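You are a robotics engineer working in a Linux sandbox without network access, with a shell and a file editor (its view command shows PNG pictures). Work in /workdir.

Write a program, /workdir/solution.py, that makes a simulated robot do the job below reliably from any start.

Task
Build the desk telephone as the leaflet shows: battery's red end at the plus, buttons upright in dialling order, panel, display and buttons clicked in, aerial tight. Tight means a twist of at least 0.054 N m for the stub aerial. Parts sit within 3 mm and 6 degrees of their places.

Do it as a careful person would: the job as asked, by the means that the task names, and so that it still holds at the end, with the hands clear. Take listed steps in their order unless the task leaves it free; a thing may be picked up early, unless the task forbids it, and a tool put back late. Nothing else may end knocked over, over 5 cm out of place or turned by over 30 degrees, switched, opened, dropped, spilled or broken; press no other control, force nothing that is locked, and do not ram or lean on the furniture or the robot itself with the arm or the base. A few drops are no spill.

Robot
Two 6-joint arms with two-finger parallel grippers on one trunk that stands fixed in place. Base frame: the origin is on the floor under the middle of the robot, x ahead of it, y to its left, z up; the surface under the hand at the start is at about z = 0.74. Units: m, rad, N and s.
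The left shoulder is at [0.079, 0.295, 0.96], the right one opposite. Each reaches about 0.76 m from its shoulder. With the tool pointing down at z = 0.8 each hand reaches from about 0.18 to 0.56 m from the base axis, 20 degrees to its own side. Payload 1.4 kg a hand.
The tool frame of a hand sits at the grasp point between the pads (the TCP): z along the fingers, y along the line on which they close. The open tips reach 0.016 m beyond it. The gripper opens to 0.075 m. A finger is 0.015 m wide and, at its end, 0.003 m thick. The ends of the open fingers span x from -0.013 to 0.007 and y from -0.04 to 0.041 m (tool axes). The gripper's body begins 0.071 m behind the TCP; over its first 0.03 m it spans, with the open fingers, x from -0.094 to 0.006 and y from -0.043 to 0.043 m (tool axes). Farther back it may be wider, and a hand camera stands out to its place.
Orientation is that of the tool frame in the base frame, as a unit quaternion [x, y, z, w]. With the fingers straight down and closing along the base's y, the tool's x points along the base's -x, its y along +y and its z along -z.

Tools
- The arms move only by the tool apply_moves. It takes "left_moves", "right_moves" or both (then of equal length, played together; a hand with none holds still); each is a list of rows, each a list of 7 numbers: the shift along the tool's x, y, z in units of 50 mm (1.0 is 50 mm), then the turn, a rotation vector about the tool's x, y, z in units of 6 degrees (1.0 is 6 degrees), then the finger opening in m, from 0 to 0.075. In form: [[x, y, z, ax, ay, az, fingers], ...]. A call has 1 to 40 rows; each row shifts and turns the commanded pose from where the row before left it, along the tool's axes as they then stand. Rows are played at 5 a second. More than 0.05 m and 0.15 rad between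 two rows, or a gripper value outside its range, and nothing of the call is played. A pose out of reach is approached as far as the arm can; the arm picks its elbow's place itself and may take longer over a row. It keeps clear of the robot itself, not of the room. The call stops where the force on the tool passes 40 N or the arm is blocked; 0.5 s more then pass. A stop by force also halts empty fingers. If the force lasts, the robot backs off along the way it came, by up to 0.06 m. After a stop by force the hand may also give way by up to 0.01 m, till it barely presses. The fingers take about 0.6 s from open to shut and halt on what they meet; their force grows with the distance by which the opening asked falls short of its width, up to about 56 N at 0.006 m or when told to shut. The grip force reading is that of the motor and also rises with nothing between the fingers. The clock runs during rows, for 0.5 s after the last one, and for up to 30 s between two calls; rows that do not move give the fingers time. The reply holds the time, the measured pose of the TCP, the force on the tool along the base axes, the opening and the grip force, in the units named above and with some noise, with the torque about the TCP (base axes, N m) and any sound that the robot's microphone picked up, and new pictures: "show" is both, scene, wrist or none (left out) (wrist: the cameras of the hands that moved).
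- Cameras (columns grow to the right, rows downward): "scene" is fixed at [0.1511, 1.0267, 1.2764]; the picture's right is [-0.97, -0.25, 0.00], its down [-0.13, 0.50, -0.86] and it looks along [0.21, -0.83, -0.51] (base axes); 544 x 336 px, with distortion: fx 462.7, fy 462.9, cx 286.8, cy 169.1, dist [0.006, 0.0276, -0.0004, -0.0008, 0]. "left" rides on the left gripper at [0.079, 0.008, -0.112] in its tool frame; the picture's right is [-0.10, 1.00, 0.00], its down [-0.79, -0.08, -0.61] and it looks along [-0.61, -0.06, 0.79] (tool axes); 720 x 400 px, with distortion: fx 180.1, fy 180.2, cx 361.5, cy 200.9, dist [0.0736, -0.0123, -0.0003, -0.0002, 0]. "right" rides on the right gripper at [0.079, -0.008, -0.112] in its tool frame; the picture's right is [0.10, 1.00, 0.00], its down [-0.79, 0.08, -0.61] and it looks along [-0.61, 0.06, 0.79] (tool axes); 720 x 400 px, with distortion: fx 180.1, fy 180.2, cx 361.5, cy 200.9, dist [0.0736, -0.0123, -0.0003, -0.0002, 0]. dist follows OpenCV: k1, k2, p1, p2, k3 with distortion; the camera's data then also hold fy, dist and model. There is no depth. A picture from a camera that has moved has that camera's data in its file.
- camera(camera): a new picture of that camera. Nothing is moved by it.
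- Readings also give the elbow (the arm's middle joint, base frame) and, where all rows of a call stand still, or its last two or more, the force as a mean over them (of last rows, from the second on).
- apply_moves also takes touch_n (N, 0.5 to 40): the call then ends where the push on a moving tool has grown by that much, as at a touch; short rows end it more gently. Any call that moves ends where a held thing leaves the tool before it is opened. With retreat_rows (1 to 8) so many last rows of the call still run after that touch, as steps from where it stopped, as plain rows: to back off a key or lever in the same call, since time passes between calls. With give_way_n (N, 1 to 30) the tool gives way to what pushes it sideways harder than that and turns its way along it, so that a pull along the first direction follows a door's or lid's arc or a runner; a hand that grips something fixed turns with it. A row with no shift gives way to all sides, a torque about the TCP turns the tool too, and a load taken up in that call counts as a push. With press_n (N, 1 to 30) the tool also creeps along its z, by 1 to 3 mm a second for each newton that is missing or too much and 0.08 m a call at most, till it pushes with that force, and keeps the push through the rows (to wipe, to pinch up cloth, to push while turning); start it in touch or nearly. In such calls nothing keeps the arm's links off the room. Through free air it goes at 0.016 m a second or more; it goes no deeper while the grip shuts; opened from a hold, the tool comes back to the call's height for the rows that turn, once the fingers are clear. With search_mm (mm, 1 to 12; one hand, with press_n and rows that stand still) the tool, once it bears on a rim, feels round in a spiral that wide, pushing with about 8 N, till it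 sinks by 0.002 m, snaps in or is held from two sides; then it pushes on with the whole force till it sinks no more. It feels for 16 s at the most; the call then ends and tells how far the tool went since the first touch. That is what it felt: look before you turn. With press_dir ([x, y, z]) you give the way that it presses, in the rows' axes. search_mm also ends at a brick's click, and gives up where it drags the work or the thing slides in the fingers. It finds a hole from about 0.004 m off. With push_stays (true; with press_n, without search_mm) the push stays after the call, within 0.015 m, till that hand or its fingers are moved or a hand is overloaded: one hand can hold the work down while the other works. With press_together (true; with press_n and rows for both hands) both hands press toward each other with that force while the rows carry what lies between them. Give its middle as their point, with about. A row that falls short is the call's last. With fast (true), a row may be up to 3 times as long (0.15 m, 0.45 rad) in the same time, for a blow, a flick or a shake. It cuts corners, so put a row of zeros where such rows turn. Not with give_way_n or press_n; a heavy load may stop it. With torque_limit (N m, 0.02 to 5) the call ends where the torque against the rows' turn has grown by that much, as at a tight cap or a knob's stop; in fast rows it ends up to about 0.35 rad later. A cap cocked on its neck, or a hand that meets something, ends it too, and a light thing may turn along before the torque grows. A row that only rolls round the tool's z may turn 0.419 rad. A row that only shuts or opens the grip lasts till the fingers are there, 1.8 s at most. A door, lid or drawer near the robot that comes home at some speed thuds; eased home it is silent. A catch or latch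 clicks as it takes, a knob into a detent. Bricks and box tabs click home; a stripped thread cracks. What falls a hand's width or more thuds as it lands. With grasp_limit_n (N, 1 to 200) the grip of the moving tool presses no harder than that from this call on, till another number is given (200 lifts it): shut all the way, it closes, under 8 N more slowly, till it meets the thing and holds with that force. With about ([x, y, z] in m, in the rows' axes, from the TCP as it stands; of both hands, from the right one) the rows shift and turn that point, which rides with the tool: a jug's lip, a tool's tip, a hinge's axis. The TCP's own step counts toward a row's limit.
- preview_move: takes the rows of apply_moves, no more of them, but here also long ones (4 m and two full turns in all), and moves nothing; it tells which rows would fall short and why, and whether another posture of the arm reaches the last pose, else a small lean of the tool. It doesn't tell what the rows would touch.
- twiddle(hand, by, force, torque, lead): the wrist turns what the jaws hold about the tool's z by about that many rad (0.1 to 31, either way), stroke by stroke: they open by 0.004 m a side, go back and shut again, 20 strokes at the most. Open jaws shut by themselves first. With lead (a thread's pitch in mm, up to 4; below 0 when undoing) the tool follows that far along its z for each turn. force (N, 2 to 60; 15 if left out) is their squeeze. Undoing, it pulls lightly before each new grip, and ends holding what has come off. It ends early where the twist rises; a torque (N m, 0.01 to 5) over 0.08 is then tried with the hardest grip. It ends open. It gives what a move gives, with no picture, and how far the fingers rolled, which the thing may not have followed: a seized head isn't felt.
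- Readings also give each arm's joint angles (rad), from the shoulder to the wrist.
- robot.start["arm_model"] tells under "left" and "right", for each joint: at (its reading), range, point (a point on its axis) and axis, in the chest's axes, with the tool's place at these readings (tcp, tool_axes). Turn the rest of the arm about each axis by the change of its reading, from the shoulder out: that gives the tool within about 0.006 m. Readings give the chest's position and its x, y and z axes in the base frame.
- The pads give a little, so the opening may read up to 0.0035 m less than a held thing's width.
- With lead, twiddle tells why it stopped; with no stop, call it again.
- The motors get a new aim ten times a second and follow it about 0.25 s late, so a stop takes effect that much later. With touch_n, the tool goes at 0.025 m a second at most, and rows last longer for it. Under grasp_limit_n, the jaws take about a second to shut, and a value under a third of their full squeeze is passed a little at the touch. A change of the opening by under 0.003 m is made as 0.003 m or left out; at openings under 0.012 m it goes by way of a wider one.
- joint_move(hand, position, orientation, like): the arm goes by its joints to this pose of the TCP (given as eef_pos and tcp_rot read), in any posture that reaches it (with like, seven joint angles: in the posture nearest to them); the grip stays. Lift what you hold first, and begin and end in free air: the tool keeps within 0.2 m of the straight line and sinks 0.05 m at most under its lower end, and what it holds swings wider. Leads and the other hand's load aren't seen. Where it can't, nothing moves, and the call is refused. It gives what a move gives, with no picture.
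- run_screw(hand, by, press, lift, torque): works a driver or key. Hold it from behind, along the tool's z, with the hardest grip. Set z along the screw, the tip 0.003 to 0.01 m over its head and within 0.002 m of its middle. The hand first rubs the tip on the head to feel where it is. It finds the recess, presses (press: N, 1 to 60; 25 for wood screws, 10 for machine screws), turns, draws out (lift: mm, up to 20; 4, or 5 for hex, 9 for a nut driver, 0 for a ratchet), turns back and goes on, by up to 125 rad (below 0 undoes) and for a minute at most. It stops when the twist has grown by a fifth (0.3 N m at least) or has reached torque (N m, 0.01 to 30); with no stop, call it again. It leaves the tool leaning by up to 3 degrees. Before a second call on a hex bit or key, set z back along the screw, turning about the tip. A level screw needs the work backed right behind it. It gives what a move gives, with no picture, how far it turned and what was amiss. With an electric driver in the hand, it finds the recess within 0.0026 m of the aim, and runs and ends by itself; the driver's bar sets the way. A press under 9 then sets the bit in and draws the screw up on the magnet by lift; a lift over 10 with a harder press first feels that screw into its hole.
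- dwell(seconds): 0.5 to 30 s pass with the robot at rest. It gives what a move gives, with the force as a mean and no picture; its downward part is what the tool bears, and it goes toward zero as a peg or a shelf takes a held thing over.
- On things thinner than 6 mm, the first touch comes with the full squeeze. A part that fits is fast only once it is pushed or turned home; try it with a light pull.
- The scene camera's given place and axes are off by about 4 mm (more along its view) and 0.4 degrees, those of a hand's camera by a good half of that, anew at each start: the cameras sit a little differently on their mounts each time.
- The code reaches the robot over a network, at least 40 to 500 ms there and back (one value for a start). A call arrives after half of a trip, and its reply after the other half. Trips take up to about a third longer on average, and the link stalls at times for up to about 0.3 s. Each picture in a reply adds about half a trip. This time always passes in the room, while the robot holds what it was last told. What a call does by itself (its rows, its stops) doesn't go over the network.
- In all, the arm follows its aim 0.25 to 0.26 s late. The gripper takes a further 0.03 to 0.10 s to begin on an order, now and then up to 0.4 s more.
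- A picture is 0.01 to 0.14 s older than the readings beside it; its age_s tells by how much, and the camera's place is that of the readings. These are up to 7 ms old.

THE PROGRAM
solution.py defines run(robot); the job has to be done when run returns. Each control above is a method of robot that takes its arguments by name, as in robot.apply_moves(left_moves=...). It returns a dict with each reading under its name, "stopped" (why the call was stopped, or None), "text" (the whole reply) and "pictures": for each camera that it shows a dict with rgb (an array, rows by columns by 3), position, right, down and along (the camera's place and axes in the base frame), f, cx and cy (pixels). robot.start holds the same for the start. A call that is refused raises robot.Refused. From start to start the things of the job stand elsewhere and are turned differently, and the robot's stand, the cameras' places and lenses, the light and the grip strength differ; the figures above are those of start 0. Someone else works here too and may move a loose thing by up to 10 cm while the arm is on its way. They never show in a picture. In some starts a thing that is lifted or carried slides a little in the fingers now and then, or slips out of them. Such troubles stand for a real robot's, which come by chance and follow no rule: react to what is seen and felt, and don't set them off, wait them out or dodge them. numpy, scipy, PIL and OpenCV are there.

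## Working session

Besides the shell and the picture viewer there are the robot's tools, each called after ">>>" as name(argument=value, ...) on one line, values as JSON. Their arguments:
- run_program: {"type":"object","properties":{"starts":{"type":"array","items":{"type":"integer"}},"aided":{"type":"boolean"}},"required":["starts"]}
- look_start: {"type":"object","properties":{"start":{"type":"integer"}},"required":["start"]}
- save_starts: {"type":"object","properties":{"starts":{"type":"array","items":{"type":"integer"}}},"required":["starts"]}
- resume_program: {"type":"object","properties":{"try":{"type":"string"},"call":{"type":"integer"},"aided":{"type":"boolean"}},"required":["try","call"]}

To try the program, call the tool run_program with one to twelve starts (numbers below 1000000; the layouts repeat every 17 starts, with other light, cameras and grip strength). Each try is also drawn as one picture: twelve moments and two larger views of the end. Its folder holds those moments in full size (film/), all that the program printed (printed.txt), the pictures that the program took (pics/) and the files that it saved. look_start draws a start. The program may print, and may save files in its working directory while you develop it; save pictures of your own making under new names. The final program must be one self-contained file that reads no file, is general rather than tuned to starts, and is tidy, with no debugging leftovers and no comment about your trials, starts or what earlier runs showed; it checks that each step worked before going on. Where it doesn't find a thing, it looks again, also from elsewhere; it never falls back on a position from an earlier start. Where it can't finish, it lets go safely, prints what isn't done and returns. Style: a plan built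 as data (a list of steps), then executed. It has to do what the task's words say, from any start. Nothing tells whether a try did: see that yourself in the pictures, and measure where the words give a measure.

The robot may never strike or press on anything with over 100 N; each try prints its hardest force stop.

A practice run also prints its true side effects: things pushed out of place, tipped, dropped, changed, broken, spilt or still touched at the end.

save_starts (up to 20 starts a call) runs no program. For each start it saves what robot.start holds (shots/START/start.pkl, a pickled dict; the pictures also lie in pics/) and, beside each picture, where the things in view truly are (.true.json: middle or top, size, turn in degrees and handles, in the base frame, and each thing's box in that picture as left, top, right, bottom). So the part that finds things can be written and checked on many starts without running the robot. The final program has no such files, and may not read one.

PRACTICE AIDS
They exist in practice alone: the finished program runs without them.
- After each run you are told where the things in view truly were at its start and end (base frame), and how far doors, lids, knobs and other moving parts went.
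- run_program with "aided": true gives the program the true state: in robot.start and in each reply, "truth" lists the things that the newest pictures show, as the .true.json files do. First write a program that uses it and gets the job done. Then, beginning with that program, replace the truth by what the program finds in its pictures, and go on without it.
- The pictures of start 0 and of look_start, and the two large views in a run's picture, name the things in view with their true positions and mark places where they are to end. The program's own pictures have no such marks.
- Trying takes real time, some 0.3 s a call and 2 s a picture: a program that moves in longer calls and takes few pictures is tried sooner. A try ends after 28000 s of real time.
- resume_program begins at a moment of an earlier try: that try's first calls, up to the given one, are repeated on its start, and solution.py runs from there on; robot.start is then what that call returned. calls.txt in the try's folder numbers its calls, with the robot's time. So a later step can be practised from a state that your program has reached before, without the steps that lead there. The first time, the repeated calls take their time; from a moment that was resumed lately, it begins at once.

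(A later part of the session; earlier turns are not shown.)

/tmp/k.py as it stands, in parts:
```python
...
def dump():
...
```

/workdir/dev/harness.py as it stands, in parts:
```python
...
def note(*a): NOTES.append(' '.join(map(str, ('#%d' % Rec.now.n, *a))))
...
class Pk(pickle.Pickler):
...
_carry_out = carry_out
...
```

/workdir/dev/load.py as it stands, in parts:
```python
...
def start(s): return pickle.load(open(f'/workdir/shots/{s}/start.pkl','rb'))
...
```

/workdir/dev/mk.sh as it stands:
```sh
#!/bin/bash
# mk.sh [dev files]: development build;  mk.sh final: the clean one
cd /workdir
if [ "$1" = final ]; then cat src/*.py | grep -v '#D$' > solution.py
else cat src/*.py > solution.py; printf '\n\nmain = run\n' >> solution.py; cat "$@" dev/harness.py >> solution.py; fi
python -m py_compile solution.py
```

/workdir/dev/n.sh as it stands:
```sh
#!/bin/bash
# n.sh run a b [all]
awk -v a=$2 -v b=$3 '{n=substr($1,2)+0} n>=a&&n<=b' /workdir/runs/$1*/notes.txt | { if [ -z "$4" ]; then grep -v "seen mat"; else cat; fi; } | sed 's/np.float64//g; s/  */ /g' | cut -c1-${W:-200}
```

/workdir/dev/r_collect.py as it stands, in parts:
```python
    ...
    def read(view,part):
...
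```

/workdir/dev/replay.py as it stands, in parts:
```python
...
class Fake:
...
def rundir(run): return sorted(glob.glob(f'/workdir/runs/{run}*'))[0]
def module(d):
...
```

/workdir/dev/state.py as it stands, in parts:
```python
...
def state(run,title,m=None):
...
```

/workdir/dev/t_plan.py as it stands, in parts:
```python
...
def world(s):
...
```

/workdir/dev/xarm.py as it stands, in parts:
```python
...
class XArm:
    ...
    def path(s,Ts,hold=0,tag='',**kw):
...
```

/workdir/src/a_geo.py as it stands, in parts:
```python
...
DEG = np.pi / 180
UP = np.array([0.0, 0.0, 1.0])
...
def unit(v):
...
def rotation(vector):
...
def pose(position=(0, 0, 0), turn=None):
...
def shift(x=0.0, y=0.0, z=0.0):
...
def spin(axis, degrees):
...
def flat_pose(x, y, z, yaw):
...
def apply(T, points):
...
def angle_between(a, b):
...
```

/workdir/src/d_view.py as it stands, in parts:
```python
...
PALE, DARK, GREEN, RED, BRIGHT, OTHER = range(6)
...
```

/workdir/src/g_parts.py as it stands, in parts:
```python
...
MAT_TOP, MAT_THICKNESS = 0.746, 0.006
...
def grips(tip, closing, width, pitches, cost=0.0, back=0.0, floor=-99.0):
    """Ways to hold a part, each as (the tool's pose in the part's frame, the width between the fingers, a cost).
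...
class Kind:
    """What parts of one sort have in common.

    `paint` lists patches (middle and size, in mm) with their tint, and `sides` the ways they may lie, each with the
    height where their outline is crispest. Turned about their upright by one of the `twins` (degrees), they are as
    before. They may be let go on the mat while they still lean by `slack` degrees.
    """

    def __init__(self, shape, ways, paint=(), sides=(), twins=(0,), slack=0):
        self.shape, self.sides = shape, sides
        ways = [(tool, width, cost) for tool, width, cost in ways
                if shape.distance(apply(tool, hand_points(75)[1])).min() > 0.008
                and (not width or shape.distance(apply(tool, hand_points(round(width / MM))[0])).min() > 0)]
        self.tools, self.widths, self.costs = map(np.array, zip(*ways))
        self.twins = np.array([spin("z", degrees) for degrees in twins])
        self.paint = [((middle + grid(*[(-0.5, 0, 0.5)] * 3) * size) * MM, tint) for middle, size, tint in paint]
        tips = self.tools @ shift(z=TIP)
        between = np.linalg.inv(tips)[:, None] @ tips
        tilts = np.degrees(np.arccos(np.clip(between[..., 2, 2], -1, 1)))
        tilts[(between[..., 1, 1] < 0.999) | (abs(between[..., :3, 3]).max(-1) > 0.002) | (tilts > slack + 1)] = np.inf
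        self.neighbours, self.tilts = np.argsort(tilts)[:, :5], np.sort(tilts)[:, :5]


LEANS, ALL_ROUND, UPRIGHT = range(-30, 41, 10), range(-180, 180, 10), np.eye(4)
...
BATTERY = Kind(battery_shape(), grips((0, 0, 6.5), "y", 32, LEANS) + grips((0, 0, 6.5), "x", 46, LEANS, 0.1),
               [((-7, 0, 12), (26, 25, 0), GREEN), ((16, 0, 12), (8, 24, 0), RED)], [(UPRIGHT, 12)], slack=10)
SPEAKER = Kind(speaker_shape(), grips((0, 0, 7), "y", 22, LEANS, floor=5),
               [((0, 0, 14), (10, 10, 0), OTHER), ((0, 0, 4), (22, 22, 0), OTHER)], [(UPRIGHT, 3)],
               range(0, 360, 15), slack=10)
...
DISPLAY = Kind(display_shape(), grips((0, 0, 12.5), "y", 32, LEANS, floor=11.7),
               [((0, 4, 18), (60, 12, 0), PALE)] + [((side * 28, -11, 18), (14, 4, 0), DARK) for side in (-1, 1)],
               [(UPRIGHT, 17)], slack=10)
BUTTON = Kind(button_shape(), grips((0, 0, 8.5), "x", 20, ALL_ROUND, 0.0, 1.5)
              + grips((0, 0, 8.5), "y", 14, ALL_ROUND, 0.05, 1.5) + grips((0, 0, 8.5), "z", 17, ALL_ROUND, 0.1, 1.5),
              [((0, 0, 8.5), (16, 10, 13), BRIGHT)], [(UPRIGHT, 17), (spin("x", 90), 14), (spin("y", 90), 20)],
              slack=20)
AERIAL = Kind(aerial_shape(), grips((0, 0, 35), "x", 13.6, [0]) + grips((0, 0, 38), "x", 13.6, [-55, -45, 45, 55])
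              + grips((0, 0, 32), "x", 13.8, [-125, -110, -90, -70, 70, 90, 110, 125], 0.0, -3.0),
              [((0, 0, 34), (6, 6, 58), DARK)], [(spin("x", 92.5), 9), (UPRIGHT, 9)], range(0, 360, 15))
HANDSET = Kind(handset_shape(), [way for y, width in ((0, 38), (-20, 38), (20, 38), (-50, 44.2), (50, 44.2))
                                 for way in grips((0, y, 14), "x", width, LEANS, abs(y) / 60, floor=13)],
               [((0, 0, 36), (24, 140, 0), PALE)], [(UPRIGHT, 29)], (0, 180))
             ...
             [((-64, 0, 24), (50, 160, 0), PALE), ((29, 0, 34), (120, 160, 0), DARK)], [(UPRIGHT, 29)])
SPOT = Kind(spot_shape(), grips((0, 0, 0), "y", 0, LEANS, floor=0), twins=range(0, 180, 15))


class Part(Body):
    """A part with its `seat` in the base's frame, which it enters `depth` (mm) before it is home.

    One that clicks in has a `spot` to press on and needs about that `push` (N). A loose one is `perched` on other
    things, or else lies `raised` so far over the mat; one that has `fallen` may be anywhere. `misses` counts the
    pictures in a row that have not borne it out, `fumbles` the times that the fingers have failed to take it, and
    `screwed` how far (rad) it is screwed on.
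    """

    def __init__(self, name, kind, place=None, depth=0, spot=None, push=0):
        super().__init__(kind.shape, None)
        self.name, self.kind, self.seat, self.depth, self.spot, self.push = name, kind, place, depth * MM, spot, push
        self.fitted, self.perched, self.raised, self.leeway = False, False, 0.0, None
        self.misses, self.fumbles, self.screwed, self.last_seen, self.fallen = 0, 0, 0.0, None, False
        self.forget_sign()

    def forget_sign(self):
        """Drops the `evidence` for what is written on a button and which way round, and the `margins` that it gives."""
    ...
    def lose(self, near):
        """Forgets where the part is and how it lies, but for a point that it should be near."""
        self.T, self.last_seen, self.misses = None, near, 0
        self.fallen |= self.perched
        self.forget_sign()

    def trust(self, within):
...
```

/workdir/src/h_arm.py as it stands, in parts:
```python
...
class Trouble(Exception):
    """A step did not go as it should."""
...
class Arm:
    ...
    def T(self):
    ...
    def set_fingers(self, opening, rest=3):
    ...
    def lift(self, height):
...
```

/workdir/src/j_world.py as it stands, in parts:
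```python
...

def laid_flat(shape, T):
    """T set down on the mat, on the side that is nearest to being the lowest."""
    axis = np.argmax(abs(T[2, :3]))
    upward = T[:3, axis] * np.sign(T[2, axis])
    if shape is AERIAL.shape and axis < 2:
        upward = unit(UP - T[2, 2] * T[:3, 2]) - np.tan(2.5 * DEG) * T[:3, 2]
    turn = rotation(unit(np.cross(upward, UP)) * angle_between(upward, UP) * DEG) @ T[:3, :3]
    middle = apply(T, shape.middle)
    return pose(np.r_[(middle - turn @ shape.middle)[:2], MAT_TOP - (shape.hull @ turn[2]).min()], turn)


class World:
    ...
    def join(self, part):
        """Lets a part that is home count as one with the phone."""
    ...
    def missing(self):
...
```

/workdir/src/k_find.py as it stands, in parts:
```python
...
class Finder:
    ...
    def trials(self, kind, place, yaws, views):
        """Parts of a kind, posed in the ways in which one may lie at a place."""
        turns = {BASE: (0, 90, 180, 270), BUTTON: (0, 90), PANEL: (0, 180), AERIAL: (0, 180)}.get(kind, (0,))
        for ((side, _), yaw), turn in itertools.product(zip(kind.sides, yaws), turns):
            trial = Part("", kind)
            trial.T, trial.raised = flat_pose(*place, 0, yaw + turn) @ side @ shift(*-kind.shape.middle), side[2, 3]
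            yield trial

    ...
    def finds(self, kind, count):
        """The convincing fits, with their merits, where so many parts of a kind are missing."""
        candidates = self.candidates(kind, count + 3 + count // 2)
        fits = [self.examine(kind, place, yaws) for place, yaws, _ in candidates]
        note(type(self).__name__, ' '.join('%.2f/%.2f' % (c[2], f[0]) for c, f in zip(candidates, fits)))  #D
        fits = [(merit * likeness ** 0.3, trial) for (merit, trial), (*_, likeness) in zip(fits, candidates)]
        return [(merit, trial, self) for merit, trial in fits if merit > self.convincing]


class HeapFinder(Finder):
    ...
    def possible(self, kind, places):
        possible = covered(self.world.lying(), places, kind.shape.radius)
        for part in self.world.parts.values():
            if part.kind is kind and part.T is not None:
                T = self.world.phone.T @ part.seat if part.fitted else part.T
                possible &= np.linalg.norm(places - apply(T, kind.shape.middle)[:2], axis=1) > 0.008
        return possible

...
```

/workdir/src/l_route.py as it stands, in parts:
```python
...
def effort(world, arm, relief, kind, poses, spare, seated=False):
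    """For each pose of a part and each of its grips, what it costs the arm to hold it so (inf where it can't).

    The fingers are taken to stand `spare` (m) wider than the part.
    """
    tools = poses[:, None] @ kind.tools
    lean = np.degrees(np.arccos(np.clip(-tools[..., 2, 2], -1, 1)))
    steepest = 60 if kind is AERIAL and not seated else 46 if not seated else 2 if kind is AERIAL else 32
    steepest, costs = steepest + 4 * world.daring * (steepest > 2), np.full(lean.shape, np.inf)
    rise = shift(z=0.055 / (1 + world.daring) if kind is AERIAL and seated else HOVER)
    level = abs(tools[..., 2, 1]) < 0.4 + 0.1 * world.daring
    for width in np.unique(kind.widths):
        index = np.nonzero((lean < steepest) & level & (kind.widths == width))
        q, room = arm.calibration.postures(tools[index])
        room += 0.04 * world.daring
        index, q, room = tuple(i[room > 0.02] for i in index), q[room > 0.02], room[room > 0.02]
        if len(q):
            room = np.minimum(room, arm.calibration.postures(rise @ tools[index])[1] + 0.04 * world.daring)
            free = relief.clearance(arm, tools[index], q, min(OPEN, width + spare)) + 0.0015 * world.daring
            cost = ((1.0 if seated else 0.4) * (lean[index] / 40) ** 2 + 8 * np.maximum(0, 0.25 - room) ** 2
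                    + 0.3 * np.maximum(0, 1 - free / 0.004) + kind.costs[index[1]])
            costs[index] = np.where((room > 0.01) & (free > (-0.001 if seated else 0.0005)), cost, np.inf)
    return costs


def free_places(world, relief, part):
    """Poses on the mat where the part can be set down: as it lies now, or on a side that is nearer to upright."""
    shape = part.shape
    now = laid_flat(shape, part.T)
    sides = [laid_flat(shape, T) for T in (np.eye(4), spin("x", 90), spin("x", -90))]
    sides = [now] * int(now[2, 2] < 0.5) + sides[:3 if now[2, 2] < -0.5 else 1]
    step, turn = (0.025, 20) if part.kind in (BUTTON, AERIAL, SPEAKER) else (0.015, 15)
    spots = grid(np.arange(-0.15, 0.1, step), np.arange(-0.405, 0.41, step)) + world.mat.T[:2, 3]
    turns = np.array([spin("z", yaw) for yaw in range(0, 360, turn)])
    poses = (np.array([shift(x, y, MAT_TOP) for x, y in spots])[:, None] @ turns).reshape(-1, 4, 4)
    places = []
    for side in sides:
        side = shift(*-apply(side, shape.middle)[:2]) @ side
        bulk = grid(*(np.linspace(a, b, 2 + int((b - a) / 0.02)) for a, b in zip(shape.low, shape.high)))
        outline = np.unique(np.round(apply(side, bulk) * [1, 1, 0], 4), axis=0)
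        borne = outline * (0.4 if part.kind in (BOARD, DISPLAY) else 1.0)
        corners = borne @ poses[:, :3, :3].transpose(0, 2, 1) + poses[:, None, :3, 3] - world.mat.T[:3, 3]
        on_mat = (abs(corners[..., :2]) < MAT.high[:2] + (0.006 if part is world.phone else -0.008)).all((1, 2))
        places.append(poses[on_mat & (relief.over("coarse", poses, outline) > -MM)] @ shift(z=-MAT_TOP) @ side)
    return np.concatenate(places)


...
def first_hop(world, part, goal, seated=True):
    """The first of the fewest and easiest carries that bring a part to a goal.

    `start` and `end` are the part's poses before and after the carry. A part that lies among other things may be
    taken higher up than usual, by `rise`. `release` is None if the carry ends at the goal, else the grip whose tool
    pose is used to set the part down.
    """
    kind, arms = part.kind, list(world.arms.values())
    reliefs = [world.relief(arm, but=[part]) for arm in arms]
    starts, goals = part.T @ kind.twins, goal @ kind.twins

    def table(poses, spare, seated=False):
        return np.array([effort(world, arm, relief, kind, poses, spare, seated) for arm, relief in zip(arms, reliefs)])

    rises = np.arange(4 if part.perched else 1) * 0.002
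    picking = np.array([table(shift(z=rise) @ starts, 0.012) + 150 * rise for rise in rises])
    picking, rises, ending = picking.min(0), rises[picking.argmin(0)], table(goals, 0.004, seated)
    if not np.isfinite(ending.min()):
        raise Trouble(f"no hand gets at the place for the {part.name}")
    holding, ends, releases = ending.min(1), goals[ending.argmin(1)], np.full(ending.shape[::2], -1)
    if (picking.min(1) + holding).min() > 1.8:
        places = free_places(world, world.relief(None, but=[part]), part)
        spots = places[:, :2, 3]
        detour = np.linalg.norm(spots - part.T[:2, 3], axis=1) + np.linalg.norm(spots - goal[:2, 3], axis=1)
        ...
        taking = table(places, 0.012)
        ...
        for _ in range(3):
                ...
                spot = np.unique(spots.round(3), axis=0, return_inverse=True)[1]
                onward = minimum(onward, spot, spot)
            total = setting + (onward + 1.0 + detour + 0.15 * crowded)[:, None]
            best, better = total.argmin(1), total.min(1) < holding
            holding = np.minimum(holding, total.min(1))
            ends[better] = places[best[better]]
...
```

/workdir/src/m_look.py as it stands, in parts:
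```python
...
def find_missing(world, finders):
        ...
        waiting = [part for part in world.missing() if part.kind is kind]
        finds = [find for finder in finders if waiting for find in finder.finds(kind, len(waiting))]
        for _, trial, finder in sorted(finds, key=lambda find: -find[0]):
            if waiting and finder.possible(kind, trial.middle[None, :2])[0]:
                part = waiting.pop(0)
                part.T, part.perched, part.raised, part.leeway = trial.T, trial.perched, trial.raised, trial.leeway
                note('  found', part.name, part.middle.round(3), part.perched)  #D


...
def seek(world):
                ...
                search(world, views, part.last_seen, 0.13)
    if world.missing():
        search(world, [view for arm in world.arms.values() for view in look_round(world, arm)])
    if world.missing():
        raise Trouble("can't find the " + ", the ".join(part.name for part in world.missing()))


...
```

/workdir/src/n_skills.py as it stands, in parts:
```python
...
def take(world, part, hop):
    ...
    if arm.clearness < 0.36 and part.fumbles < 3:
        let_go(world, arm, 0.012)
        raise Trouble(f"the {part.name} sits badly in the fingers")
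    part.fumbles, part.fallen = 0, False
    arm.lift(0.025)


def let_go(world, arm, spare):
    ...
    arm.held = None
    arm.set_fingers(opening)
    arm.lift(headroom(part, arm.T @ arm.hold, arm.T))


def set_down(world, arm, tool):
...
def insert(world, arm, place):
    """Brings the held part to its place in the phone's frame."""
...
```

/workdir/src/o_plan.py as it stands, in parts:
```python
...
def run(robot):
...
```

```bash
cd /workdir; mkdir -p old/pre_upset; cp src/*.py old/pre_upset/; python - <<'E'
def sub(p,*pairs):
    s=open(p).read()
    for a,b in pairs:
        assert s.count(a)==1,(p,a,s.count(a))
        s=s.replace(a,b)
    open(p,'w').write(s)
sub('src/g_parts.py',
('''    before. They may be let go on the mat while they still lean by `slack` degrees.
    """

    def __init__(self, shape, ways, paint=(), sides=(), twins=(0,), slack=0):
        self.shape, self.sides = shape, sides
''','''    before. They may be let go on the mat while they still lean by `slack` degrees. Overturned ones are rolled upright
    by way of the `stages` (degrees about their y).
    """

    def __init__(self, shape, ways, paint=(), sides=(), twins=(0,), slack=0, stages=()):
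        self.shape, self.sides, self.stages = shape, sides, stages
'''),
('''twins=range(0, 180, 15))
''','''twins=range(0, 180, 15))
ON_BACK, ON_EDGE = spin("y", 180), spin("x", 90)
OVERTURNED = {
    BATTERY: Kind(BATTERY.shape, grips((0, 0, 6), "y", 32, ALL_ROUND) + grips((0, 0, 6), "z", 12, ALL_ROUND),
                  [((-7, 0, 6), (26, 25, 8), GREEN), ((16, 0, 6), (8, 24, 8), RED)], [(ON_BACK, 12), (ON_EDGE, 30)],
                  stages=(-90, 0, 90)),
    SPEAKER: Kind(SPEAKER.shape, grips((0, 0, 12), "y", 22, (-90, -80, 80, 90)) + grips((0, 0, 8), "y", 36, (-150, 150)),
                  [((0, 0, 7), (14, 14, 10), OTHER)], [(ON_BACK, 13), (spin("x", 124), 13)], range(0, 360, 15),
                  stages=(-124, -42, 42, 124)),
    DISPLAY: Kind(DISPLAY.shape, grips((0, 0, 9), "y", 32, ALL_ROUND) + grips((0, 0, 9), "z", 18, ALL_ROUND),
                  [((0, 0, 9), (70, 24, 12), OTHER)], [(ON_BACK, 17), (ON_EDGE, 30)], stages=(-90, 0, 90)),
    HANDSET: Kind(HANDSET.shape, [way for y in (-59, 59) for x, z, pitches in ((0, 13, (-140, -130, 130, 140)),
                                                                              (-8, 7, (-70, 70)), (8, 7, (-70, 70)))
                                  for way in grips((x, y, z), "y", 44.2, pitches)],
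                  [((0, 0, 27), (24, 140, 10), PALE)], [(ON_BACK, 25), (spin("y", 90), 36)], (0, 180),
                  stages=(-85, -35, 35, 85))}
'''),
('''    pictures in a row that have not borne it out, `fumbles` the times that the fingers have failed to take it, and
    `screwed` how far (rad) it is screwed on.
''','''    pictures in a row that have not borne it out, `fumbles` the times that the fingers have failed to take it, and
    `screwed` how far (rad) it is screwed on. While it lies overturned, its `kind` is the one that says how to right it.
'''),
('''        self.fallen |= self.perched
        self.forget_sign()
''','''        self.fallen |= self.perched or bool(self.kind.stages)
        self.kind = next((kind for kind, overturned in OVERTURNED.items() if overturned is self.kind), self.kind)
        self.forget_sign()
'''))
sub('src/j_world.py',
('''def laid_flat(shape, T):
    """T set down on the mat, on the side that is nearest to being the lowest."""
    axis = np.argmax(abs(T[2, :3]))
    upward = T[:3, axis] * np.sign(T[2, axis])
    if shape is AERIAL.shape and axis < 2:
        upward = unit(UP - T[2, 2] * T[:3, 2]) - np.tan(2.5 * DEG) * T[:3, 2]
    turn = rotation(unit(np.cross(upward, UP)) * angle_between(upward, UP) * DEG) @ T[:3, :3]
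    middle = apply(T, shape.middle)
    return pose(np.r_[(middle - turn @ shape.middle)[:2], MAT_TOP - (shape.hull @ turn[2]).min()], turn)
''','''def grounded(shape, T):
    """T raised or lowered till the shape just touches the mat."""
    return shift(z=MAT_TOP - apply(T, shape.hull)[:, 2].min()) @ T


def laid_flat(shape, T):
    """T set down on the mat, on the side that is nearest to being the lowest. A round shape lies with its axis aslant."""
    axis, slant = np.argmax(abs(T[2, :3])), {AERIAL.shape: 2.5 * DEG, SPEAKER.shape: 34 * DEG}.get(shape)
    upward = T[:3, axis] * np.sign(T[2, axis])
    if slant and abs(T[2, 2] + slant / 2) < 0.62:
        upward = unit(UP - T[2, 2] * T[:3, 2]) - np.tan(slant) * T[:3, 2]
    turn = rotation(unit(np.cross(upward, UP)) * angle_between(upward, UP) * DEG) @ T[:3, :3]
    return grounded(shape, pose(apply(T, shape.middle) - turn @ shape.middle, turn))
'''))
sub('src/k_find.py',
('''AERIAL: (0, 180)}.get(kind, (0,))
''','''AERIAL: (0, 180)}
        turns = turns.get(kind, (0, 180) if kind.stages else (0,))
'''),
('''            if part.kind is kind and part.T is not None:''','''            if part.shape is kind.shape and part.T is not None:'''),
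('''        return [(merit, trial, self) for merit, trial in fits if merit > self.convincing]''',
 '''        return [(merit * (0.6 if kind.stages else 1), trial, self) for merit, trial in fits if merit > self.convincing]'''))
sub('src/l_route.py',
('''    steepest = 60 if kind is AERIAL and not seated else 46 if not seated else 2 if kind is AERIAL else 32
''','''    steepest = (2 if kind is AERIAL else 32) if seated else (60 if kind is AERIAL or kind.stages else 46)
'''),
('''    sides = [now] * int(now[2, 2] < 0.5) + sides[:3 if now[2, 2] < -0.5 else 1]
    step, turn = (0.025, 20) if part.kind in (BUTTON, AERIAL, SPEAKER) else (0.015, 15)
''','''    stages = [grounded(shape, spin("y", degrees)) for degrees in part.kind.stages]
    sides = [now] * int(now[2, 2] < 0.5) + (stages or sides[:3 if now[2, 2] < -0.5 else 1])
    step, turn = (0.025, 20) if stages or part.kind in (BUTTON, AERIAL, SPEAKER) else (0.015, 15)
'''),
('''    """The first of the fewest and easiest carries that bring a part to a goal.
''','''    """The first of the fewest and easiest carries that bring a part to a goal, or an overturned one upright.
'''),
('''    if not np.isfinite(ending.min()):
        raise Trouble(f"no hand gets at''','''    if kind.stages:
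        ending[:] = np.inf
    elif not np.isfinite(ending.min()):
        raise Trouble(f"no hand gets at'''),
('''                onward = minimum(onward, spot, spot)
''','''                onward = minimum(onward, spot, spot)
            if kind.stages:
                onward[places[:, 2, 2] > 0.5] = 0
'''))
sub('src/m_look.py',
('''        finds = [find for finder in finders if waiting for find in finder.finds(kind, len(waiting))]
''','''        kinds = [kind] * bool(waiting) + [OVERTURNED[kind] for part in waiting if part.fallen and kind in OVERTURNED]
        finds = [find for finder in finders for sort in kinds for find in finder.finds(sort, len(waiting))]
'''),
('''                part.T, part.perched, part.raised, part.leeway = trial.T, trial.perched, trial.raised, trial.leeway
                note('  found', part.name, part.middle.round(3), part.perched)  #D
''','''                part.kind, part.T, part.leeway = trial.kind, trial.T, trial.leeway
                part.perched, part.raised = trial.perched, trial.raised
                note('  found', part.name, part.middle.round(3), part.perched, part.T[2, :3].round(2))  #D
'''),
('''    if world.missing():
        raise Trouble("can't find''','''    if world.missing():
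        for part in world.missing():
            part.fallen |= part.last_seen is not None
        raise Trouble("can't find'''))
sub('src/n_skills.py',
('''    arm.set_fingers(opening)
    arm.lift(headroom''','''    arm.set_fingers(opening)
    if part.kind is OVERTURNED[HANDSET]:
        arm.step(arm.T @ shift(z=-0.025))
    arm.lift(headroom'''),
('''    let_go(world, arm, 0.012)
    if part.T[2, 2] > 0.5:
''','''    let_go(world, arm, 0.012)
    if part.T[2, 2] > 0.5 and part.kind.stages:
        return part.lose(part.middle)
    if part.T[2, 2] > 0.5:
'''))
E
cat > /tmp/u1.py <<'E'
import sys; sys.path.insert(0,'/workdir/dev')
from state import *
import time,resource,subprocess
subprocess.run(['/workdir/dev/mk.sh'])
m,W=state('046_start29','lay the handset')
for k,v in m.OVERTURNED.items(): print(len(v.tools), np.unique(v.widths,return_counts=True))
for name in ['handset','display','battery','speaker']:
    p=W.parts[name]; keep=(p.kind,p.T,p.fitted,p.perched)
    up=m.OVERTURNED[p.kind]
    for side,_ in up.sides:
      for x,y,yaw in ((0.45,0.3,20),(0.42,-0.25,100)):
        p.kind,p.fitted,p.perched=up,False,False
        p.T=m.laid_flat(p.shape,m.flat_pose(x,y,0.76,yaw)@side)
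        out=[]
        for k in range(5):
            t=time.time()
            try: h=m.first_hop(W,p,W.phone.T@p.seat)
            except m.Trouble as e: out.append(str(e)); break
            a,b=h.start@up.tools[h.grip],h.end@up.tools[h.release]
            p.T=m.laid_flat(p.shape,h.end)
            out.append('%s %.1f lean %.0f>%.0f z%.2f (%.2f %.2f) %.0fs'%(h.arm.side[0],h.cost,m.angle_between(a[:3,2],-m.UP),m.angle_between(b[:3,2],-m.UP),h.end[2,2],*h.end[:2,3],time.time()-t))
            if p.T[2,2]>0.5: break
        print(name,side[2,:3].round(1),(x,y),' | '.join(out),flush=True)
    p.kind,p.T,p.fitted,p.perched=keep
print(resource.getrusage(0).ru_maxrss//1024)
E
export OMP_NUM_THREADS=1 OPENBLAS_NUM_THREADS=1; python /tmp/u1.py
```

```text
144 (array([0.01, 0.03]), array([72, 72]))
8 (array([0.02, 0.04]), array([4, 4]))
144 (array([0.02, 0.03]), array([72, 72]))
20 (array([0.04]), array([20]))
handset [-0.  0. -1.] (0.45, 0.3) l 4.2 lean 50>45 z0.09 (0.50 0.25) 1s | l 1.6 lean 20>35 z0.82 (0.50 0.24) 1s
handset [-0.  0. -1.] (0.42, -0.25) r 4.3 lean 40>55 z0.09 (0.50 -0.26) 1s | r 1.8 lean 20>35 z0.82 (0.49 -0.21) 1s
handset [-1.  0.  0.] (0.45, 0.3) l 3.9 lean 40>40 z0.00 (0.50 0.30) 1s | l 1.7 lean 20>35 z0.82 (0.50 0.27) 1s
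handset [-1.  0.  0.] (0.42, -0.25) r 1.7 lean 20>35 z0.82 (0.49 -0.11) 1s
display [-0.  0. -1.] (0.45, 0.3) l 4.6 lean 40>50 z0.00 (0.45 0.35) 8s | l 2.3 lean 50>40 z1.00 (0.45 0.33) 10s
display [-0.  0. -1.] (0.42, -0.25) r 4.8 lean 40>50 z0.00 (0.45 -0.21) 8s | r 2.3 lean 50>40 z1.00 (0.45 -0.19) 10s
display [0. 1. 0.] (0.45, 0.3) l 4.6 lean 50>40 z0.00 (0.46 0.33) 8s | l 2.4 lean 50>40 z1.00 (0.45 0.41) 10s
display [0. 1. 0.] (0.42, -0.25) r 4.8 lean 40>50 z0.00 (0.43 -0.07) 8s | l 2.3 lean 50>40 z1.00 (0.47 -0.07) 10s
battery [-0.  0. -1.] (0.45, 0.3) l 6.9 lean 0>0 z-1.00 (0.45 0.41) 8s | l 5.3 lean 40>50 z0.00 (0.52 0.38) 8s | l 2.7 lean 50>40 z1.00 (0.45 0.41) 10s
battery [-0.  0. -1.] (0.42, -0.25) r 6.5 lean 0>0 z-1.00 (0.45 -0.17) 8s | r 5.1 lean 40>50 z0.00 (0.45 -0.22) 8s | l 2.5 lean 50>40 z1.00 (0.45 -0.07) 9s
battery [0. 1. 0.] (0.45, 0.3) l 4.9 lean 50>40 z0.00 (0.48 0.33) 8s | l 2.6 lean 50>40 z1.00 (0.45 0.41) 9s
battery [0. 1. 0.] (0.42, -0.25) r 4.9 lean 40>50 z0.00 (0.45 -0.16) 8s | r 2.4 lean 50>40 z1.00 (0.45 -0.14) 9s
speaker [-0.  0. -1.] (0.45, 0.3) l 3.7 lean 30>26 z-0.56 (0.47 0.23) 1s | l 2.0 lean 34>48 z0.74 (0.47 0.23) 1s
speaker [-0.  0. -1.] (0.42, -0.25) r 4.1 lean 30>26 z-0.56 (0.45 -0.16) 1s | r 2.2 lean 34>48 z0.74 (0.47 -0.07) 1s
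speaker [ 0.   0.8 -0.6] (0.45, 0.3) l 3.6 lean 26>26 z-0.56 (0.47 0.23) 1s | l 2.0 lean 34>48 z0.74 (0.47 0.23) 1s
speaker [ 0.   0.8 -0.6] (0.42, -0.25) r 4.0 lean 26>26 z-0.56 (0.45 -0.16) 1s | r 2.2 lean 34>48 z0.74 (0.47 -0.07) 1s
1131
```

```bash
cd /workdir; cat > dev/at_trouble.py <<'E'
"at_trouble.py RUN title n: /tmp/state.py holding the world at the first recovery from call n on"
import sys; sys.path.insert(0,'/workdir/dev')
from state import *
import base64
run,title,stop=sys.argv[1:4]
d=rundir(run); m,W=state(run,title,module(d)); m.note=lambda *a:None
class Stop(BaseException): pass
rec=m.recover
step=[s for s in m.PLAN if title in s.title][0]
def recover(world):
    if world.robot.n>=int(stop):
        f=io.BytesIO(); m.Pk(f).dump((step.title,world))
        open(sys.argv[4],'w').write('STATE = %r\nSTEPS = 1\ndef prepare(world): recover(world)\n'%base64.b85encode(zlib.compress(f.getvalue())))
        print('saved at',world.robot.n); raise Stop
    return rec(world)
m.recover=recover
try: m._carry_out(W,step)
except Stop: pass
E
export OMP_NUM_THREADS=1 OPENBLAS_NUM_THREADS=1; grep "SLIP\|TROUB" runs/046_start23/notes.txt | head -4; python dev/at_trouble.py 046_start29 'lay the handset' 1425 /tmp/s29.py; python dev/at_trouble.py 046_start20 'fit the display' 233 /tmp/s20.py; python dev/at_trouble.py 046_start23 'fit the speaker' 1 /tmp/s23.py; dev/mk.sh /tmp/s20.py
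```

```text
#51 TROUBLE fit the speaker the fingers missed the speaker
#66 SLIPPED speaker [0.32 0.17 0.82] 0.0 
#66 TROUBLE fit the speaker dropped for a test
#146 TROUBLE fit the speaker can't find the speaker
Looking for the handset.
Trouble on the way to lay the handset in its cradle: dropped for a test.
saved at 1425
Looking for the display.
Trouble on the way to fit the display: dropped for a test.
saved at 233
Trouble on the way to fit the speaker: the fingers missed the speaker.
saved at 51
```

>>> resume_program(try="046_start20", call=233, aided=true)

```text
start 20: the program ran to its end; ended at 676 s after 75 calls; force stops 0; side effects: none; picture: runs/048_start20/film.png
truly, at the start (base frame, m): telephone base middle [0.507, 0.075, 0.758], turned 158.0 degrees; phone cell pack middle [0.521, 0.404, 0.752], turned -23.0 degrees; round loudspeaker middle [0.44, 0.477, 0.753], turned -159.0 degrees; main circuit board middle [0.648, -0.125, 0.759], turned -90.0 degrees; cordless handset middle [0.619, 0.472, 0.764], turned -19.0 degrees; keypad panel middle [0.515, 0.28, 0.758], turned -90.0 degrees; display unit middle [0.659, -0.239, 0.755], turned -96.0 degrees; number one button middle [0.428, -0.218, 0.753], turned -85.0 degrees; number two button middle [0.531, -0.124, 0.753], turned 75.0 degrees; number three button middle [0.408, -0.132, 0.754], turned -91.0 degrees; number four button middle [0.542, -0.23, 0.753], turned -115.0 degrees; number five button middle [0.46, -0.132, 0.754], turned -97.0 degrees; number six button middle [0.586, -0.082, 0.753], turned 174.0 degrees; call button middle [0.46, -0.08, 0.754], turned -87.0 degrees; number seven button middle [0.512, -0.184, 0.754], turned -96.0 degrees; number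 eight button middle [0.343, -0.003, 0.75], turned 164.0 degrees
truly, at the end (base frame, m): telephone base middle [0.454, 0.109, 0.758], turned -180.0 degrees; cordless handset middle [0.619, 0.472, 0.764], turned -19.0 degrees; keypad panel middle [0.425, 0.108, 0.778], turned -180.0 degrees; display unit middle [0.439, 0.049, 0.789], turned -179.0 degrees; number one button middle [0.428, -0.218, 0.753], turned -85.0 degrees; number two button middle [0.531, -0.124, 0.753], turned 75.0 degrees; number three button middle [0.408, -0.132, 0.754], turned -91.0 degrees; number four button middle [0.542, -0.23, 0.753], turned -115.0 degrees; number five button middle [0.46, -0.132, 0.754], turned -97.0 degrees; number six button middle [0.586, -0.082, 0.753], turned 174.0 degrees; call button middle [0.46, -0.08, 0.754], turned -87.0 degrees; number seven button middle [0.512, -0.184, 0.754], turned -96.0 degrees; number eight button middle [0.342, -0.002, 0.747], turned 164.0 degrees; number nine button middle [0.46, -0.236, 0.754], turned -83.0 degrees; star button middle [0.53, -0.088, 0.753], turned 35.0 degrees; number zero button middle [0.46, -0.184, 0.754], turned -90.0 degrees
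Looking for the display.
Looking for the display.
resumed to the end
calls 75 cpu 30 MB 883
```

```bash
cd /workdir; W=170 dev/n.sh 048_start20 0 100; cd dev; python pv.py 048_start20 4 0.6 60,60,600,340 $(awk '{n=substr($1,2)+0} /seen mat/{print n}' ../runs/048_start20/notes.txt | sed -n 4,19p); cd ..; python dev/at_trouble.py 046_start23 'fit the speaker' 60 /tmp/s23.py; dev/mk.sh /tmp/s29.py
```

```text
#2 STEP fit the display
#8 Finder 0.24/0.15 0.20/0.01 0.12/0.13 0.10/0.14
#8 Finder 0.80/0.58 0.41/0.47 0.34/0.60 0.32/0.35
#8 HeapFinder 0.33/0.24 0.23/0.16 0.22/0.15 0.22/0.18
#8 HeapFinder 0.74/0.52 0.70/0.60 0.49/0.42 0.49/0.36
#8 found display [ 0.46 -0.01 0.76] False [-0. 0. -1.]
#8 hop display 4.93 41 0.0 [0 0]
#10 take display left lean 49 sup 0.47 [-0.7 0.2 0. 0. -0. 0.2]
#14 grip [ 0.5 -0.2 -0.4 -0.2 -0.4 0.2] w 31.1 sup 0.78 [-0.8 0.1 0.2 0.1 -0.2 0.1] sz 0.51
#17 held 0.63 -> 0.78 [ 0.2 0. -0.7 0. 0.3 0.1] 0.06
#19 put z -0.9 1.81 tilt 90
#23 lies 0.69 [-0.6 0.1 0. 0.1 0. -0.6]
#25 check button 0 0.87 [-1.65 0.41 0.56]
#25 hop display 2.32 22 0.0 [0 0]
#27 take display left lean 48 sup 0.58 [ 0.1 -0.1 0.1 -0.1 0.1 0.3]
#33 grip [ 0.4 0.7 -1.2 -0.1 -0.5 -0. ] w 31.1 sup 0.46 [-0.5 0. -1. -0.3 0.4 -0.3] sz 0.52
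#36 held 0.37 -> 0.48 [ 0.4 0. 0.3 -0.1 1.1 0.1] 0.08
#38 put z 0.0 9.19 tilt 1
#47 Finder 0.58/0.57 0.18/0.19 0.15/0.17 0.15/0.20
#47 Finder 0.83/0.55 0.60/0.29 0.54/0.32 0.52/0.39
#47 HeapFinder 0.22/0.00 0.22/0.25 0.22/0.00 0.22/0.24
#47 HeapFinder 0.62/0.00 0.56/0.00 0.50/0.00 0.50/0.60
#47 found display [0.44 0.31 0.76] False [0. 0.01 1. ]
#47 hop display 0.19 None 0.0 [0 0]
#49 take display left lean 9 sup 0.78 [-1.3 0.9 -0. 0.1 0.5 -0.1]
#55 grip [ 0.7 -0.3 0.3 0. -0.2 0.3] w 30.8 sup 0.71 [0.2 0. 0.1 0.1 0. 0.3] sz 0.31
#58 held 0.71 -> 0.72 [-0.1 -0. 0.1 0. -0.1 0.1] 0.00
#58 sight off [ 2.4 -2.9 27.9 -0.9 -0.3 -0.5] push -0.61
#60 held 0.70 -> 0.71 [-0.1 0.1 -0. -0.1 -0.1 0.1] 0.00
#60 sight off [-1.9 2.7 15.5 0.7 0.7 0.3] push 0.97
#62 settled in 2 [-0.5 0.2 -0.3 0.3 0. 0.3]
#63 kin [-1.4 -0.2 6.4 0.1 0.1 0.4] 
#64 press 1.7 [-0.13, 0.17, 1.92] [449.1 56.9 812.2] 
#65 press 3.8 [-2.95, 1.45, 1.13] [448.9 56.4 810. ] 
#66 press 6.1 [-1.54, 1.42, 4.71] [448.9 56.4 809.5] 
#67 press 7.6 [-0.02, 0.09, 6.71] [448.8 56.5 809.4] 
#68 press 9.1 [1.02, -0.36, 9.73] [448.7 56.5 808.7] 
#69 held 0.76 -> 0.77 [-0. -0. 0. 0.1 0. 0. ] 0.00
#69 sight off [-1.4 -0.1 1.8 0.1 0.2 0.3] push 9.97
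#70 press 4.0 [-1.47, 1.52, 13.07] [449. 57. 807.5] 
#71 press 7.6 [1.14, 0.08, 19.2] [448.4 56.9 806.1] heard: snap
#75 done display 0.86 [-1.3 -0. 0.5 -0.4 0.7 0.5] 1.3 ['snap']
Trouble on the way to fit the speaker: the fingers missed the speaker.
Trouble on the way to fit the speaker: dropped for a test.
saved at 66
```

View /tmp/a.png

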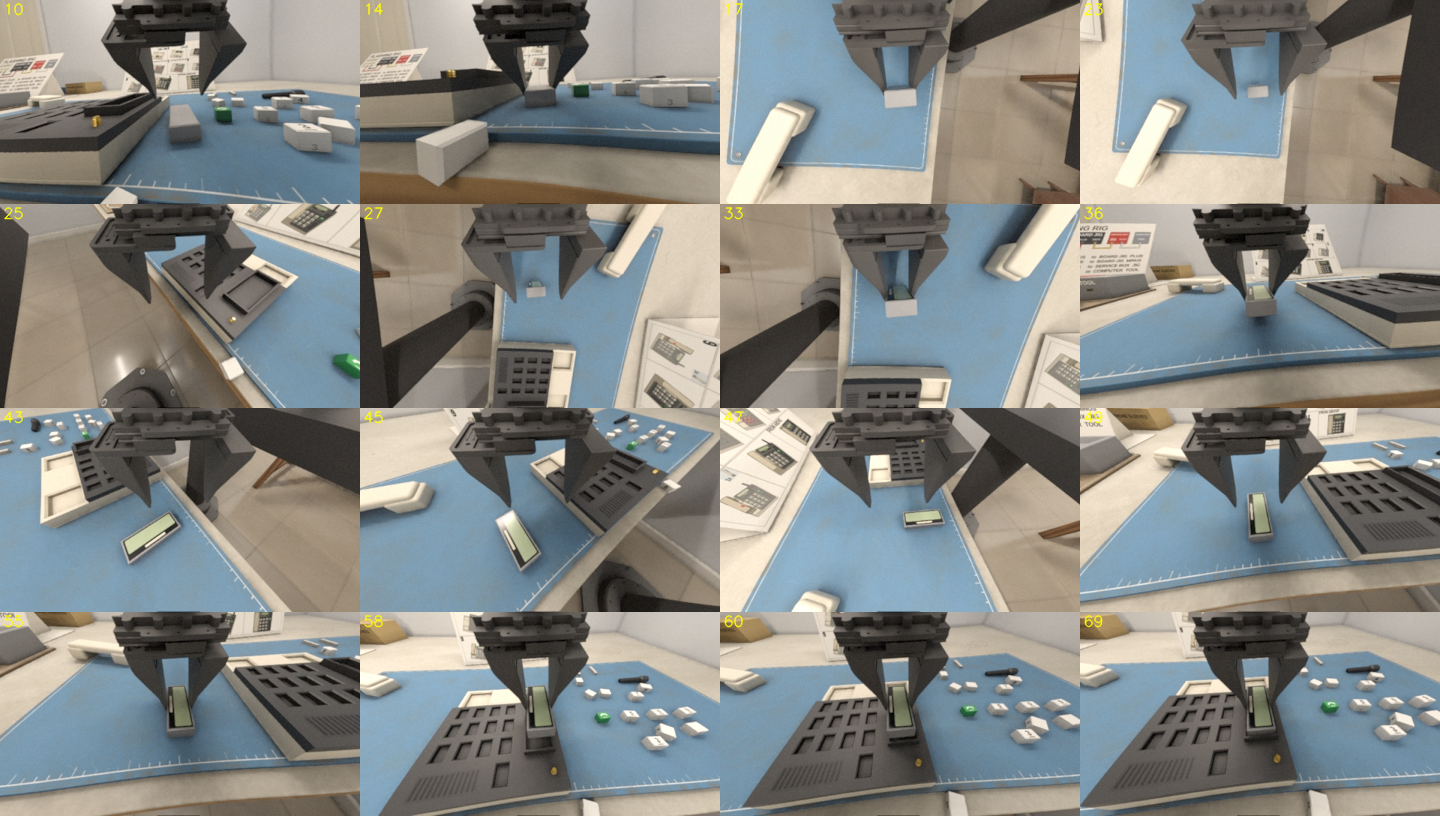

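>>> resume_program(try="046_start29", call=1425, aided=true)

```text
start 29: the program ran to its end; ended at 3086 s after 88 calls; force stops 0; side effects: none; picture: runs/049_start29/film.png
truly, at the start (base frame, m): telephone base middle [0.564, 0.09, 0.758], turned -1.0 degrees; phone cell pack middle [0.42, 0.219, 0.752], turned 78.0 degrees; round loudspeaker middle [0.422, 0.367, 0.753], turned 11.0 degrees; main circuit board middle [0.698, -0.138, 0.759], turned -90.0 degrees; cordless handset middle [0.657, 0.445, 0.764], turned -154.0 degrees; keypad panel middle [0.567, 0.267, 0.758], turned -90.0 degrees; display unit middle [0.527, -0.321, 0.755], turned -96.0 degrees; number one button middle [0.458, -0.248, 0.754], turned -94.0 degrees; number two button middle [0.562, -0.145, 0.754], turned -86.0 degrees; number three button middle [0.453, -0.16, 0.753], turned 13.0 degrees; number four button middle [0.562, -0.249, 0.754], turned -89.0 degrees; number five button middle [0.51, -0.145, 0.754], turned -97.0 degrees; number six button middle [0.614, -0.093, 0.754], turned -82.0 degrees; call button middle [0.512, -0.11, 0.753], turned 135.0 degrees; number seven button middle [0.551, -0.18, 0.753], turned -42.0 degrees; number eight button middle [0.418, -0.039, 0.753], turned 7.0 degrees
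truly, at the end (base frame, m): telephone base middle [0.49, 0.087, 0.758], turned 88.0 degrees; cordless handset middle [0.489, 0.021, 0.78], turned 88.0 degrees; keypad panel middle [0.491, 0.116, 0.778], turned 88.0 degrees; display unit middle [0.431, 0.104, 0.789], turned 88.0 degrees; number one button middle [0.476, 0.066, 0.781], turned 88.0 degrees; number two button middle [0.477, 0.098, 0.781], turned 87.0 degrees; number three button middle [0.478, 0.13, 0.781], turned 88.0 degrees; number four button middle [0.503, 0.065, 0.781], turned 88.0 degrees; number five button middle [0.504, 0.097, 0.781], turned 88.0 degrees; number six button middle [0.505, 0.129, 0.781], turned 88.0 degrees; call button middle [0.479, 0.162, 0.781], turned 88.0 degrees; number seven button middle [0.53, 0.064, 0.781], turned 89.0 degrees; number eight button middle [0.531, 0.096, 0.781], turned 88.0 degrees; number nine button middle [0.532, 0.128, 0.781], turned 88.0 degrees; star button middle [0.557, 0.063, 0.781], turned 88.0 degrees; number zero button middle [0.558, 0.095, 0.781], turned 88.0 degrees
Looking for the handset.
Looking for the handset.
resumed to the end
calls 88 cpu 21 MB 360
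```

```bash
cd /workdir; W=170 dev/n.sh 049_start29 0 68 | grep -v "held\|press"; dev/mk.sh /tmp/s23.py
```

```text
#2 STEP lay the handset in its cradle
#8 Finder 0.47/0.26 0.26/0.22 0.24/0.17 0.21/0.18
#8 Finder 0.47/0.66 0.27/0.09 0.25/0.26 0.22/0.14
#8 HeapFinder 0.51/0.29 0.11/0.06 0.09/0.11 0.09/0.08
#8 HeapFinder 0.31/0.67 0.17/0.13 0.11/0.07 0.11/0.06
#8 found handset [0.61 0.26 0.77] False [ 0. -0. -1.]
#8 hop handset 6.32 0 0.0 [0 0]
#10 take handset left lean 39 sup 0.59 [-0.2 0.3 -0.4 0.5 -0.3 1.2]
#15 grip [ 0.7 0.5 0.3 -0. 0. -0.3] w 43.5 sup 0.48 [-1.2 0.1 -0.4 -0.6 -0.1 -0.2] sz 0.33
#20 put z 0.6 0.57 tilt 180
#25 lies 0.70 [-0.6 2.7 0.2 0.4 0. -0.8]
#25 hop handset 4.14 11 0.0 [0 0]
#27 take handset left lean 50 sup 0.58 [-0.4 -1. -0.1 -0.4 0.1 -0.7]
#33 grip [ 0.2 -0.3 -0.7 -0.3 0.9 -0.4] w 43.5 sup 0.60 [-1.4 -0.2 1.2 -0.5 -0.1 0.8] sz 0.39
#38 put z -0.1 0.73 tilt 85
#42 lies 0.78 [ 0.5 -0.8 0. -0.1 -0.1 0.2]
#42 hop handset 1.72 19 0.0 [0 0]
#44 take handset left lean 19 sup 0.88 [-0.3 -0.3 0.2 0.3 -0. -0. ]
#48 grip [ 0.5 0.3 1.2 0.1 -0.1 0.2] w 43.5 sup 0.85 [ 0.7 -0.1 -0.2 0.2 -0.2 0.3] sz 0.27
#53 put z -0.3 0.63 tilt 35
#62 Finder 0.67/0.65 0.29/0.24 0.07/0.11 0.07/0.08
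#62 Finder 0.69/0.28 0.31/0.13 0.10/0.09 0.08/0.08
#62 HeapFinder 0.11/0.00
#62 HeapFinder 0.09/0.00
#62 found handset [0.6 0.27 0.77] False [-0. 0. 1.]
#62 hop handset 0.35 None 0.0 [0 0]
#64 take handset left lean 20 sup 0.76 [-0.1 -1.7 -0.1 0. -0.1 -0.1]
```

>>> resume_program(try="046_start23", call=66, aided=true)

```text
start 23: the program ran to its end; ended at 369 s after 105 calls; force stops 0; side effects: none; picture: runs/050_start23/film.png
truly, at the start (base frame, m): telephone base middle [0.365, 0.08, 0.758], turned -90.0 degrees; phone cell pack middle [0.465, 0.479, 0.752], turned 137.0 degrees; round loudspeaker middle [0.211, 0.512, 0.753], turned -23.0 degrees; main circuit board middle [0.498, -0.125, 0.759], turned -90.0 degrees; cordless handset middle [0.334, 0.402, 0.764], turned 92.0 degrees; keypad panel middle [0.365, 0.28, 0.758], turned -90.0 degrees; display unit middle [0.479, -0.312, 0.755], turned 9.0 degrees; number one button middle [0.258, -0.236, 0.754], turned -94.0 degrees; number two button middle [0.362, -0.132, 0.754], turned -86.0 degrees; number three button middle [0.258, -0.132, 0.754], turned -91.0 degrees; number four button middle [0.362, -0.236, 0.754], turned -89.0 degrees; number five button middle [0.31, -0.132, 0.754], turned -97.0 degrees; number six button middle [0.43, -0.088, 0.753], turned 103.0 degrees; call button middle [0.28, -0.039, 0.753], turned 12.0 degrees; number seven button middle [0.362, -0.184, 0.754], turned -96.0 degrees; number eight button middle [0.202, -0.107, 0.752], turned -43.0 degrees
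truly, at the end (base frame, m): telephone base middle [0.364, 0.079, 0.758], turned 165.0 degrees; phone cell pack middle [0.465, 0.479, 0.752], turned 137.0 degrees; round loudspeaker middle [0.318, 0.135, 0.758], turned -19.0 degrees; main circuit board middle [0.498, -0.125, 0.759], turned -90.0 degrees; cordless handset middle [0.334, 0.402, 0.764], turned 91.0 degrees; keypad panel middle [0.365, 0.282, 0.758], turned -91.0 degrees; display unit middle [0.479, -0.312, 0.755], turned 9.0 degrees; number one button middle [0.258, -0.236, 0.754], turned -94.0 degrees; number two button middle [0.362, -0.132, 0.754], turned -86.0 degrees; number three button middle [0.258, -0.132, 0.754], turned -91.0 degrees; number four button middle [0.362, -0.236, 0.754], turned -89.0 degrees; number five button middle [0.31, -0.132, 0.754], turned -97.0 degrees; number six button middle [0.43, -0.088, 0.753], turned 103.0 degrees; call button middle [0.28, -0.039, 0.753], turned 12.0 degrees; number seven button middle [0.362, -0.184, 0.754], turned -96.0 degrees; number eight button middle [0.203, -0.107, 0.753], turned -45.0 degrees
Looking for the speaker.
Trouble on the way to fit the speaker: the speaker sits badly in the fingers.
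Looking for the speaker.
Looking for the speaker.
resumed to the end
calls 105 cpu 23 MB 257
```

```bash
cd /workdir; W=170 dev/n.sh 050_start23 0 168 | grep -v "held\|press" | head -70
```

```text
#2 STEP fit the speaker
#8 Finder 0.40/0.29 0.12/0.24 0.11/0.23 0.11/0.17
#8 Finder 0.52/0.54 0.21/0.32 0.19/0.34 0.19/0.28
#8 HeapFinder 0.48/0.35 0.41/0.00 0.41/0.18 0.40/0.00
#8 HeapFinder 0.51/0.00 0.51/0.00 0.51/0.00 0.46/0.40
#8 found speaker [0.34 0.21 0.76] False [-0. 0.83 -0.56]
#8 hop speaker 4.41 5 0.0 [0 0]
#10 take speaker left lean 27 sup 0.66 [ 0.1 -2.6 0. -0.1 0. -1.8]
#15 grip [-0.7 -0.5 -0.2 0.1 -0. 0.3] w 34.4 sup 0.44 [-0.3 0.1 -0. -0. 0. 0. ] sz 0.45
#20 put z -0.2 1.42 tilt 124
#24 lies 0.88 [-0.7 1.9 -0.2 0.1 0. -3.4]
#24 hop speaker 2.32 1 0.0 [0 0]
#26 take speaker left lean 33 sup 0.68 [-0.1 0.4 -0.1 -0.3 -0. 2.6]
#32 grip [ 0.3 0. 1. -0.2 -0.3 0.3] w 19.9 sup 0.21 [-0. 0.2 0.1 -0. 0. 0. ] sz 0.49
#34 TROUBLE fit the speaker the speaker sits badly in the fingers
#38 check speaker 0.30 [ 6.32 -4.07 0.31]
#44 Finder 0.33/0.20 0.15/0.15 0.14/0.09 0.13/0.15
#44 Finder 0.62/0.64 0.20/0.32 0.20/0.27 0.20/0.27
#44 HeapFinder 0.47/0.26 0.44/0.24 0.37/0.29 0.34/0.23
#44 HeapFinder 0.49/0.35 0.46/0.30 0.46/0.35 0.44/0.32
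#44 found speaker [0.46 0.4 0.76] False [-0. 0.82 -0.57]
#44 hop speaker 4.14 4 0.0 [0 0]
#46 take speaker left lean 27 sup 0.76 [ 0. -0.2 -0.1 0.1 0. 0.2]
#50 grip [ 0.5 -0. 1.6 0.2 -0.1 -0.2] w 34.6 sup 0.64 [-0. -0.1 0.1 0.1 -0.1 -0. ] sz 0.43
#55 put z -0.1 0.93 tilt 124
#59 lies 0.65 [ 0.6 0.6 -0. -0.2 -0.1 1.7]
#59 hop speaker 2.33 1 0.0 [0 0]
#61 take speaker left lean 34 sup 0.69 [ 0. 0.3 -0.1 -0.1 -0. -1.5]
#65 grip [ 0.3 0. -0.8 -0.6 0.5 -0.1] w 20.3 sup 0.58 [-0.3 0. -0.1 -0. 0.1 0. ] sz 0.42
#70 put z -0.4 1.86 tilt 42
#78 Finder 0.77/0.80 0.16/0.14 0.14/0.09 0.13/0.14
#78 Finder 0.61/0.38 0.20/0.31 0.20/0.26 0.19/0.34
#78 HeapFinder 0.47/0.25 0.37/0.28 0.36/0.22 0.31/0.16
#78 HeapFinder 0.52/0.31 0.48/0.34 0.46/0.26 0.43/0.35
#78 found speaker [0.44 0.41 0.75] False [0. 0.01 1. ]
#78 hop speaker 0.00 None 0.0 [0 0]
#80 take speaker left lean 0 sup 0.77 [-0.2 -0.3 0.1 -0.1 -0.2 0.8]
#85 grip [-0.8 -0.1 0. 0. -0.1 -0.1] w 20.1 sup 0.69 [ 0. 0. -0. 0. -0. 0.] sz 0.34
#88 sight off [-0.3 2.3 19.9 0.3 -0. 0.3] push 1.1
#90 sight off [ 0.4 1.4 8.5 0.2 -0. 0.3] push 1.14
#95 settled in 5 [ 0. 0.5 0.2 0.2 -0.1 0. ]
#96 kin [-0.2 0.8 -0.2 0.3 -0.2 0. ] 
#98 sight off [-0.2 0.4 -0.3 0.3 -0.3 -0.1] push 8.21
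#103 done speaker 0.70 [ 2.4 1.1 1.9 -0.4 -4.5 1.8] 3.1 []
#105 done speaker 0.67 [ 1.1 -0. -0. -2. -3.3 -0.1] 1.1 []
```

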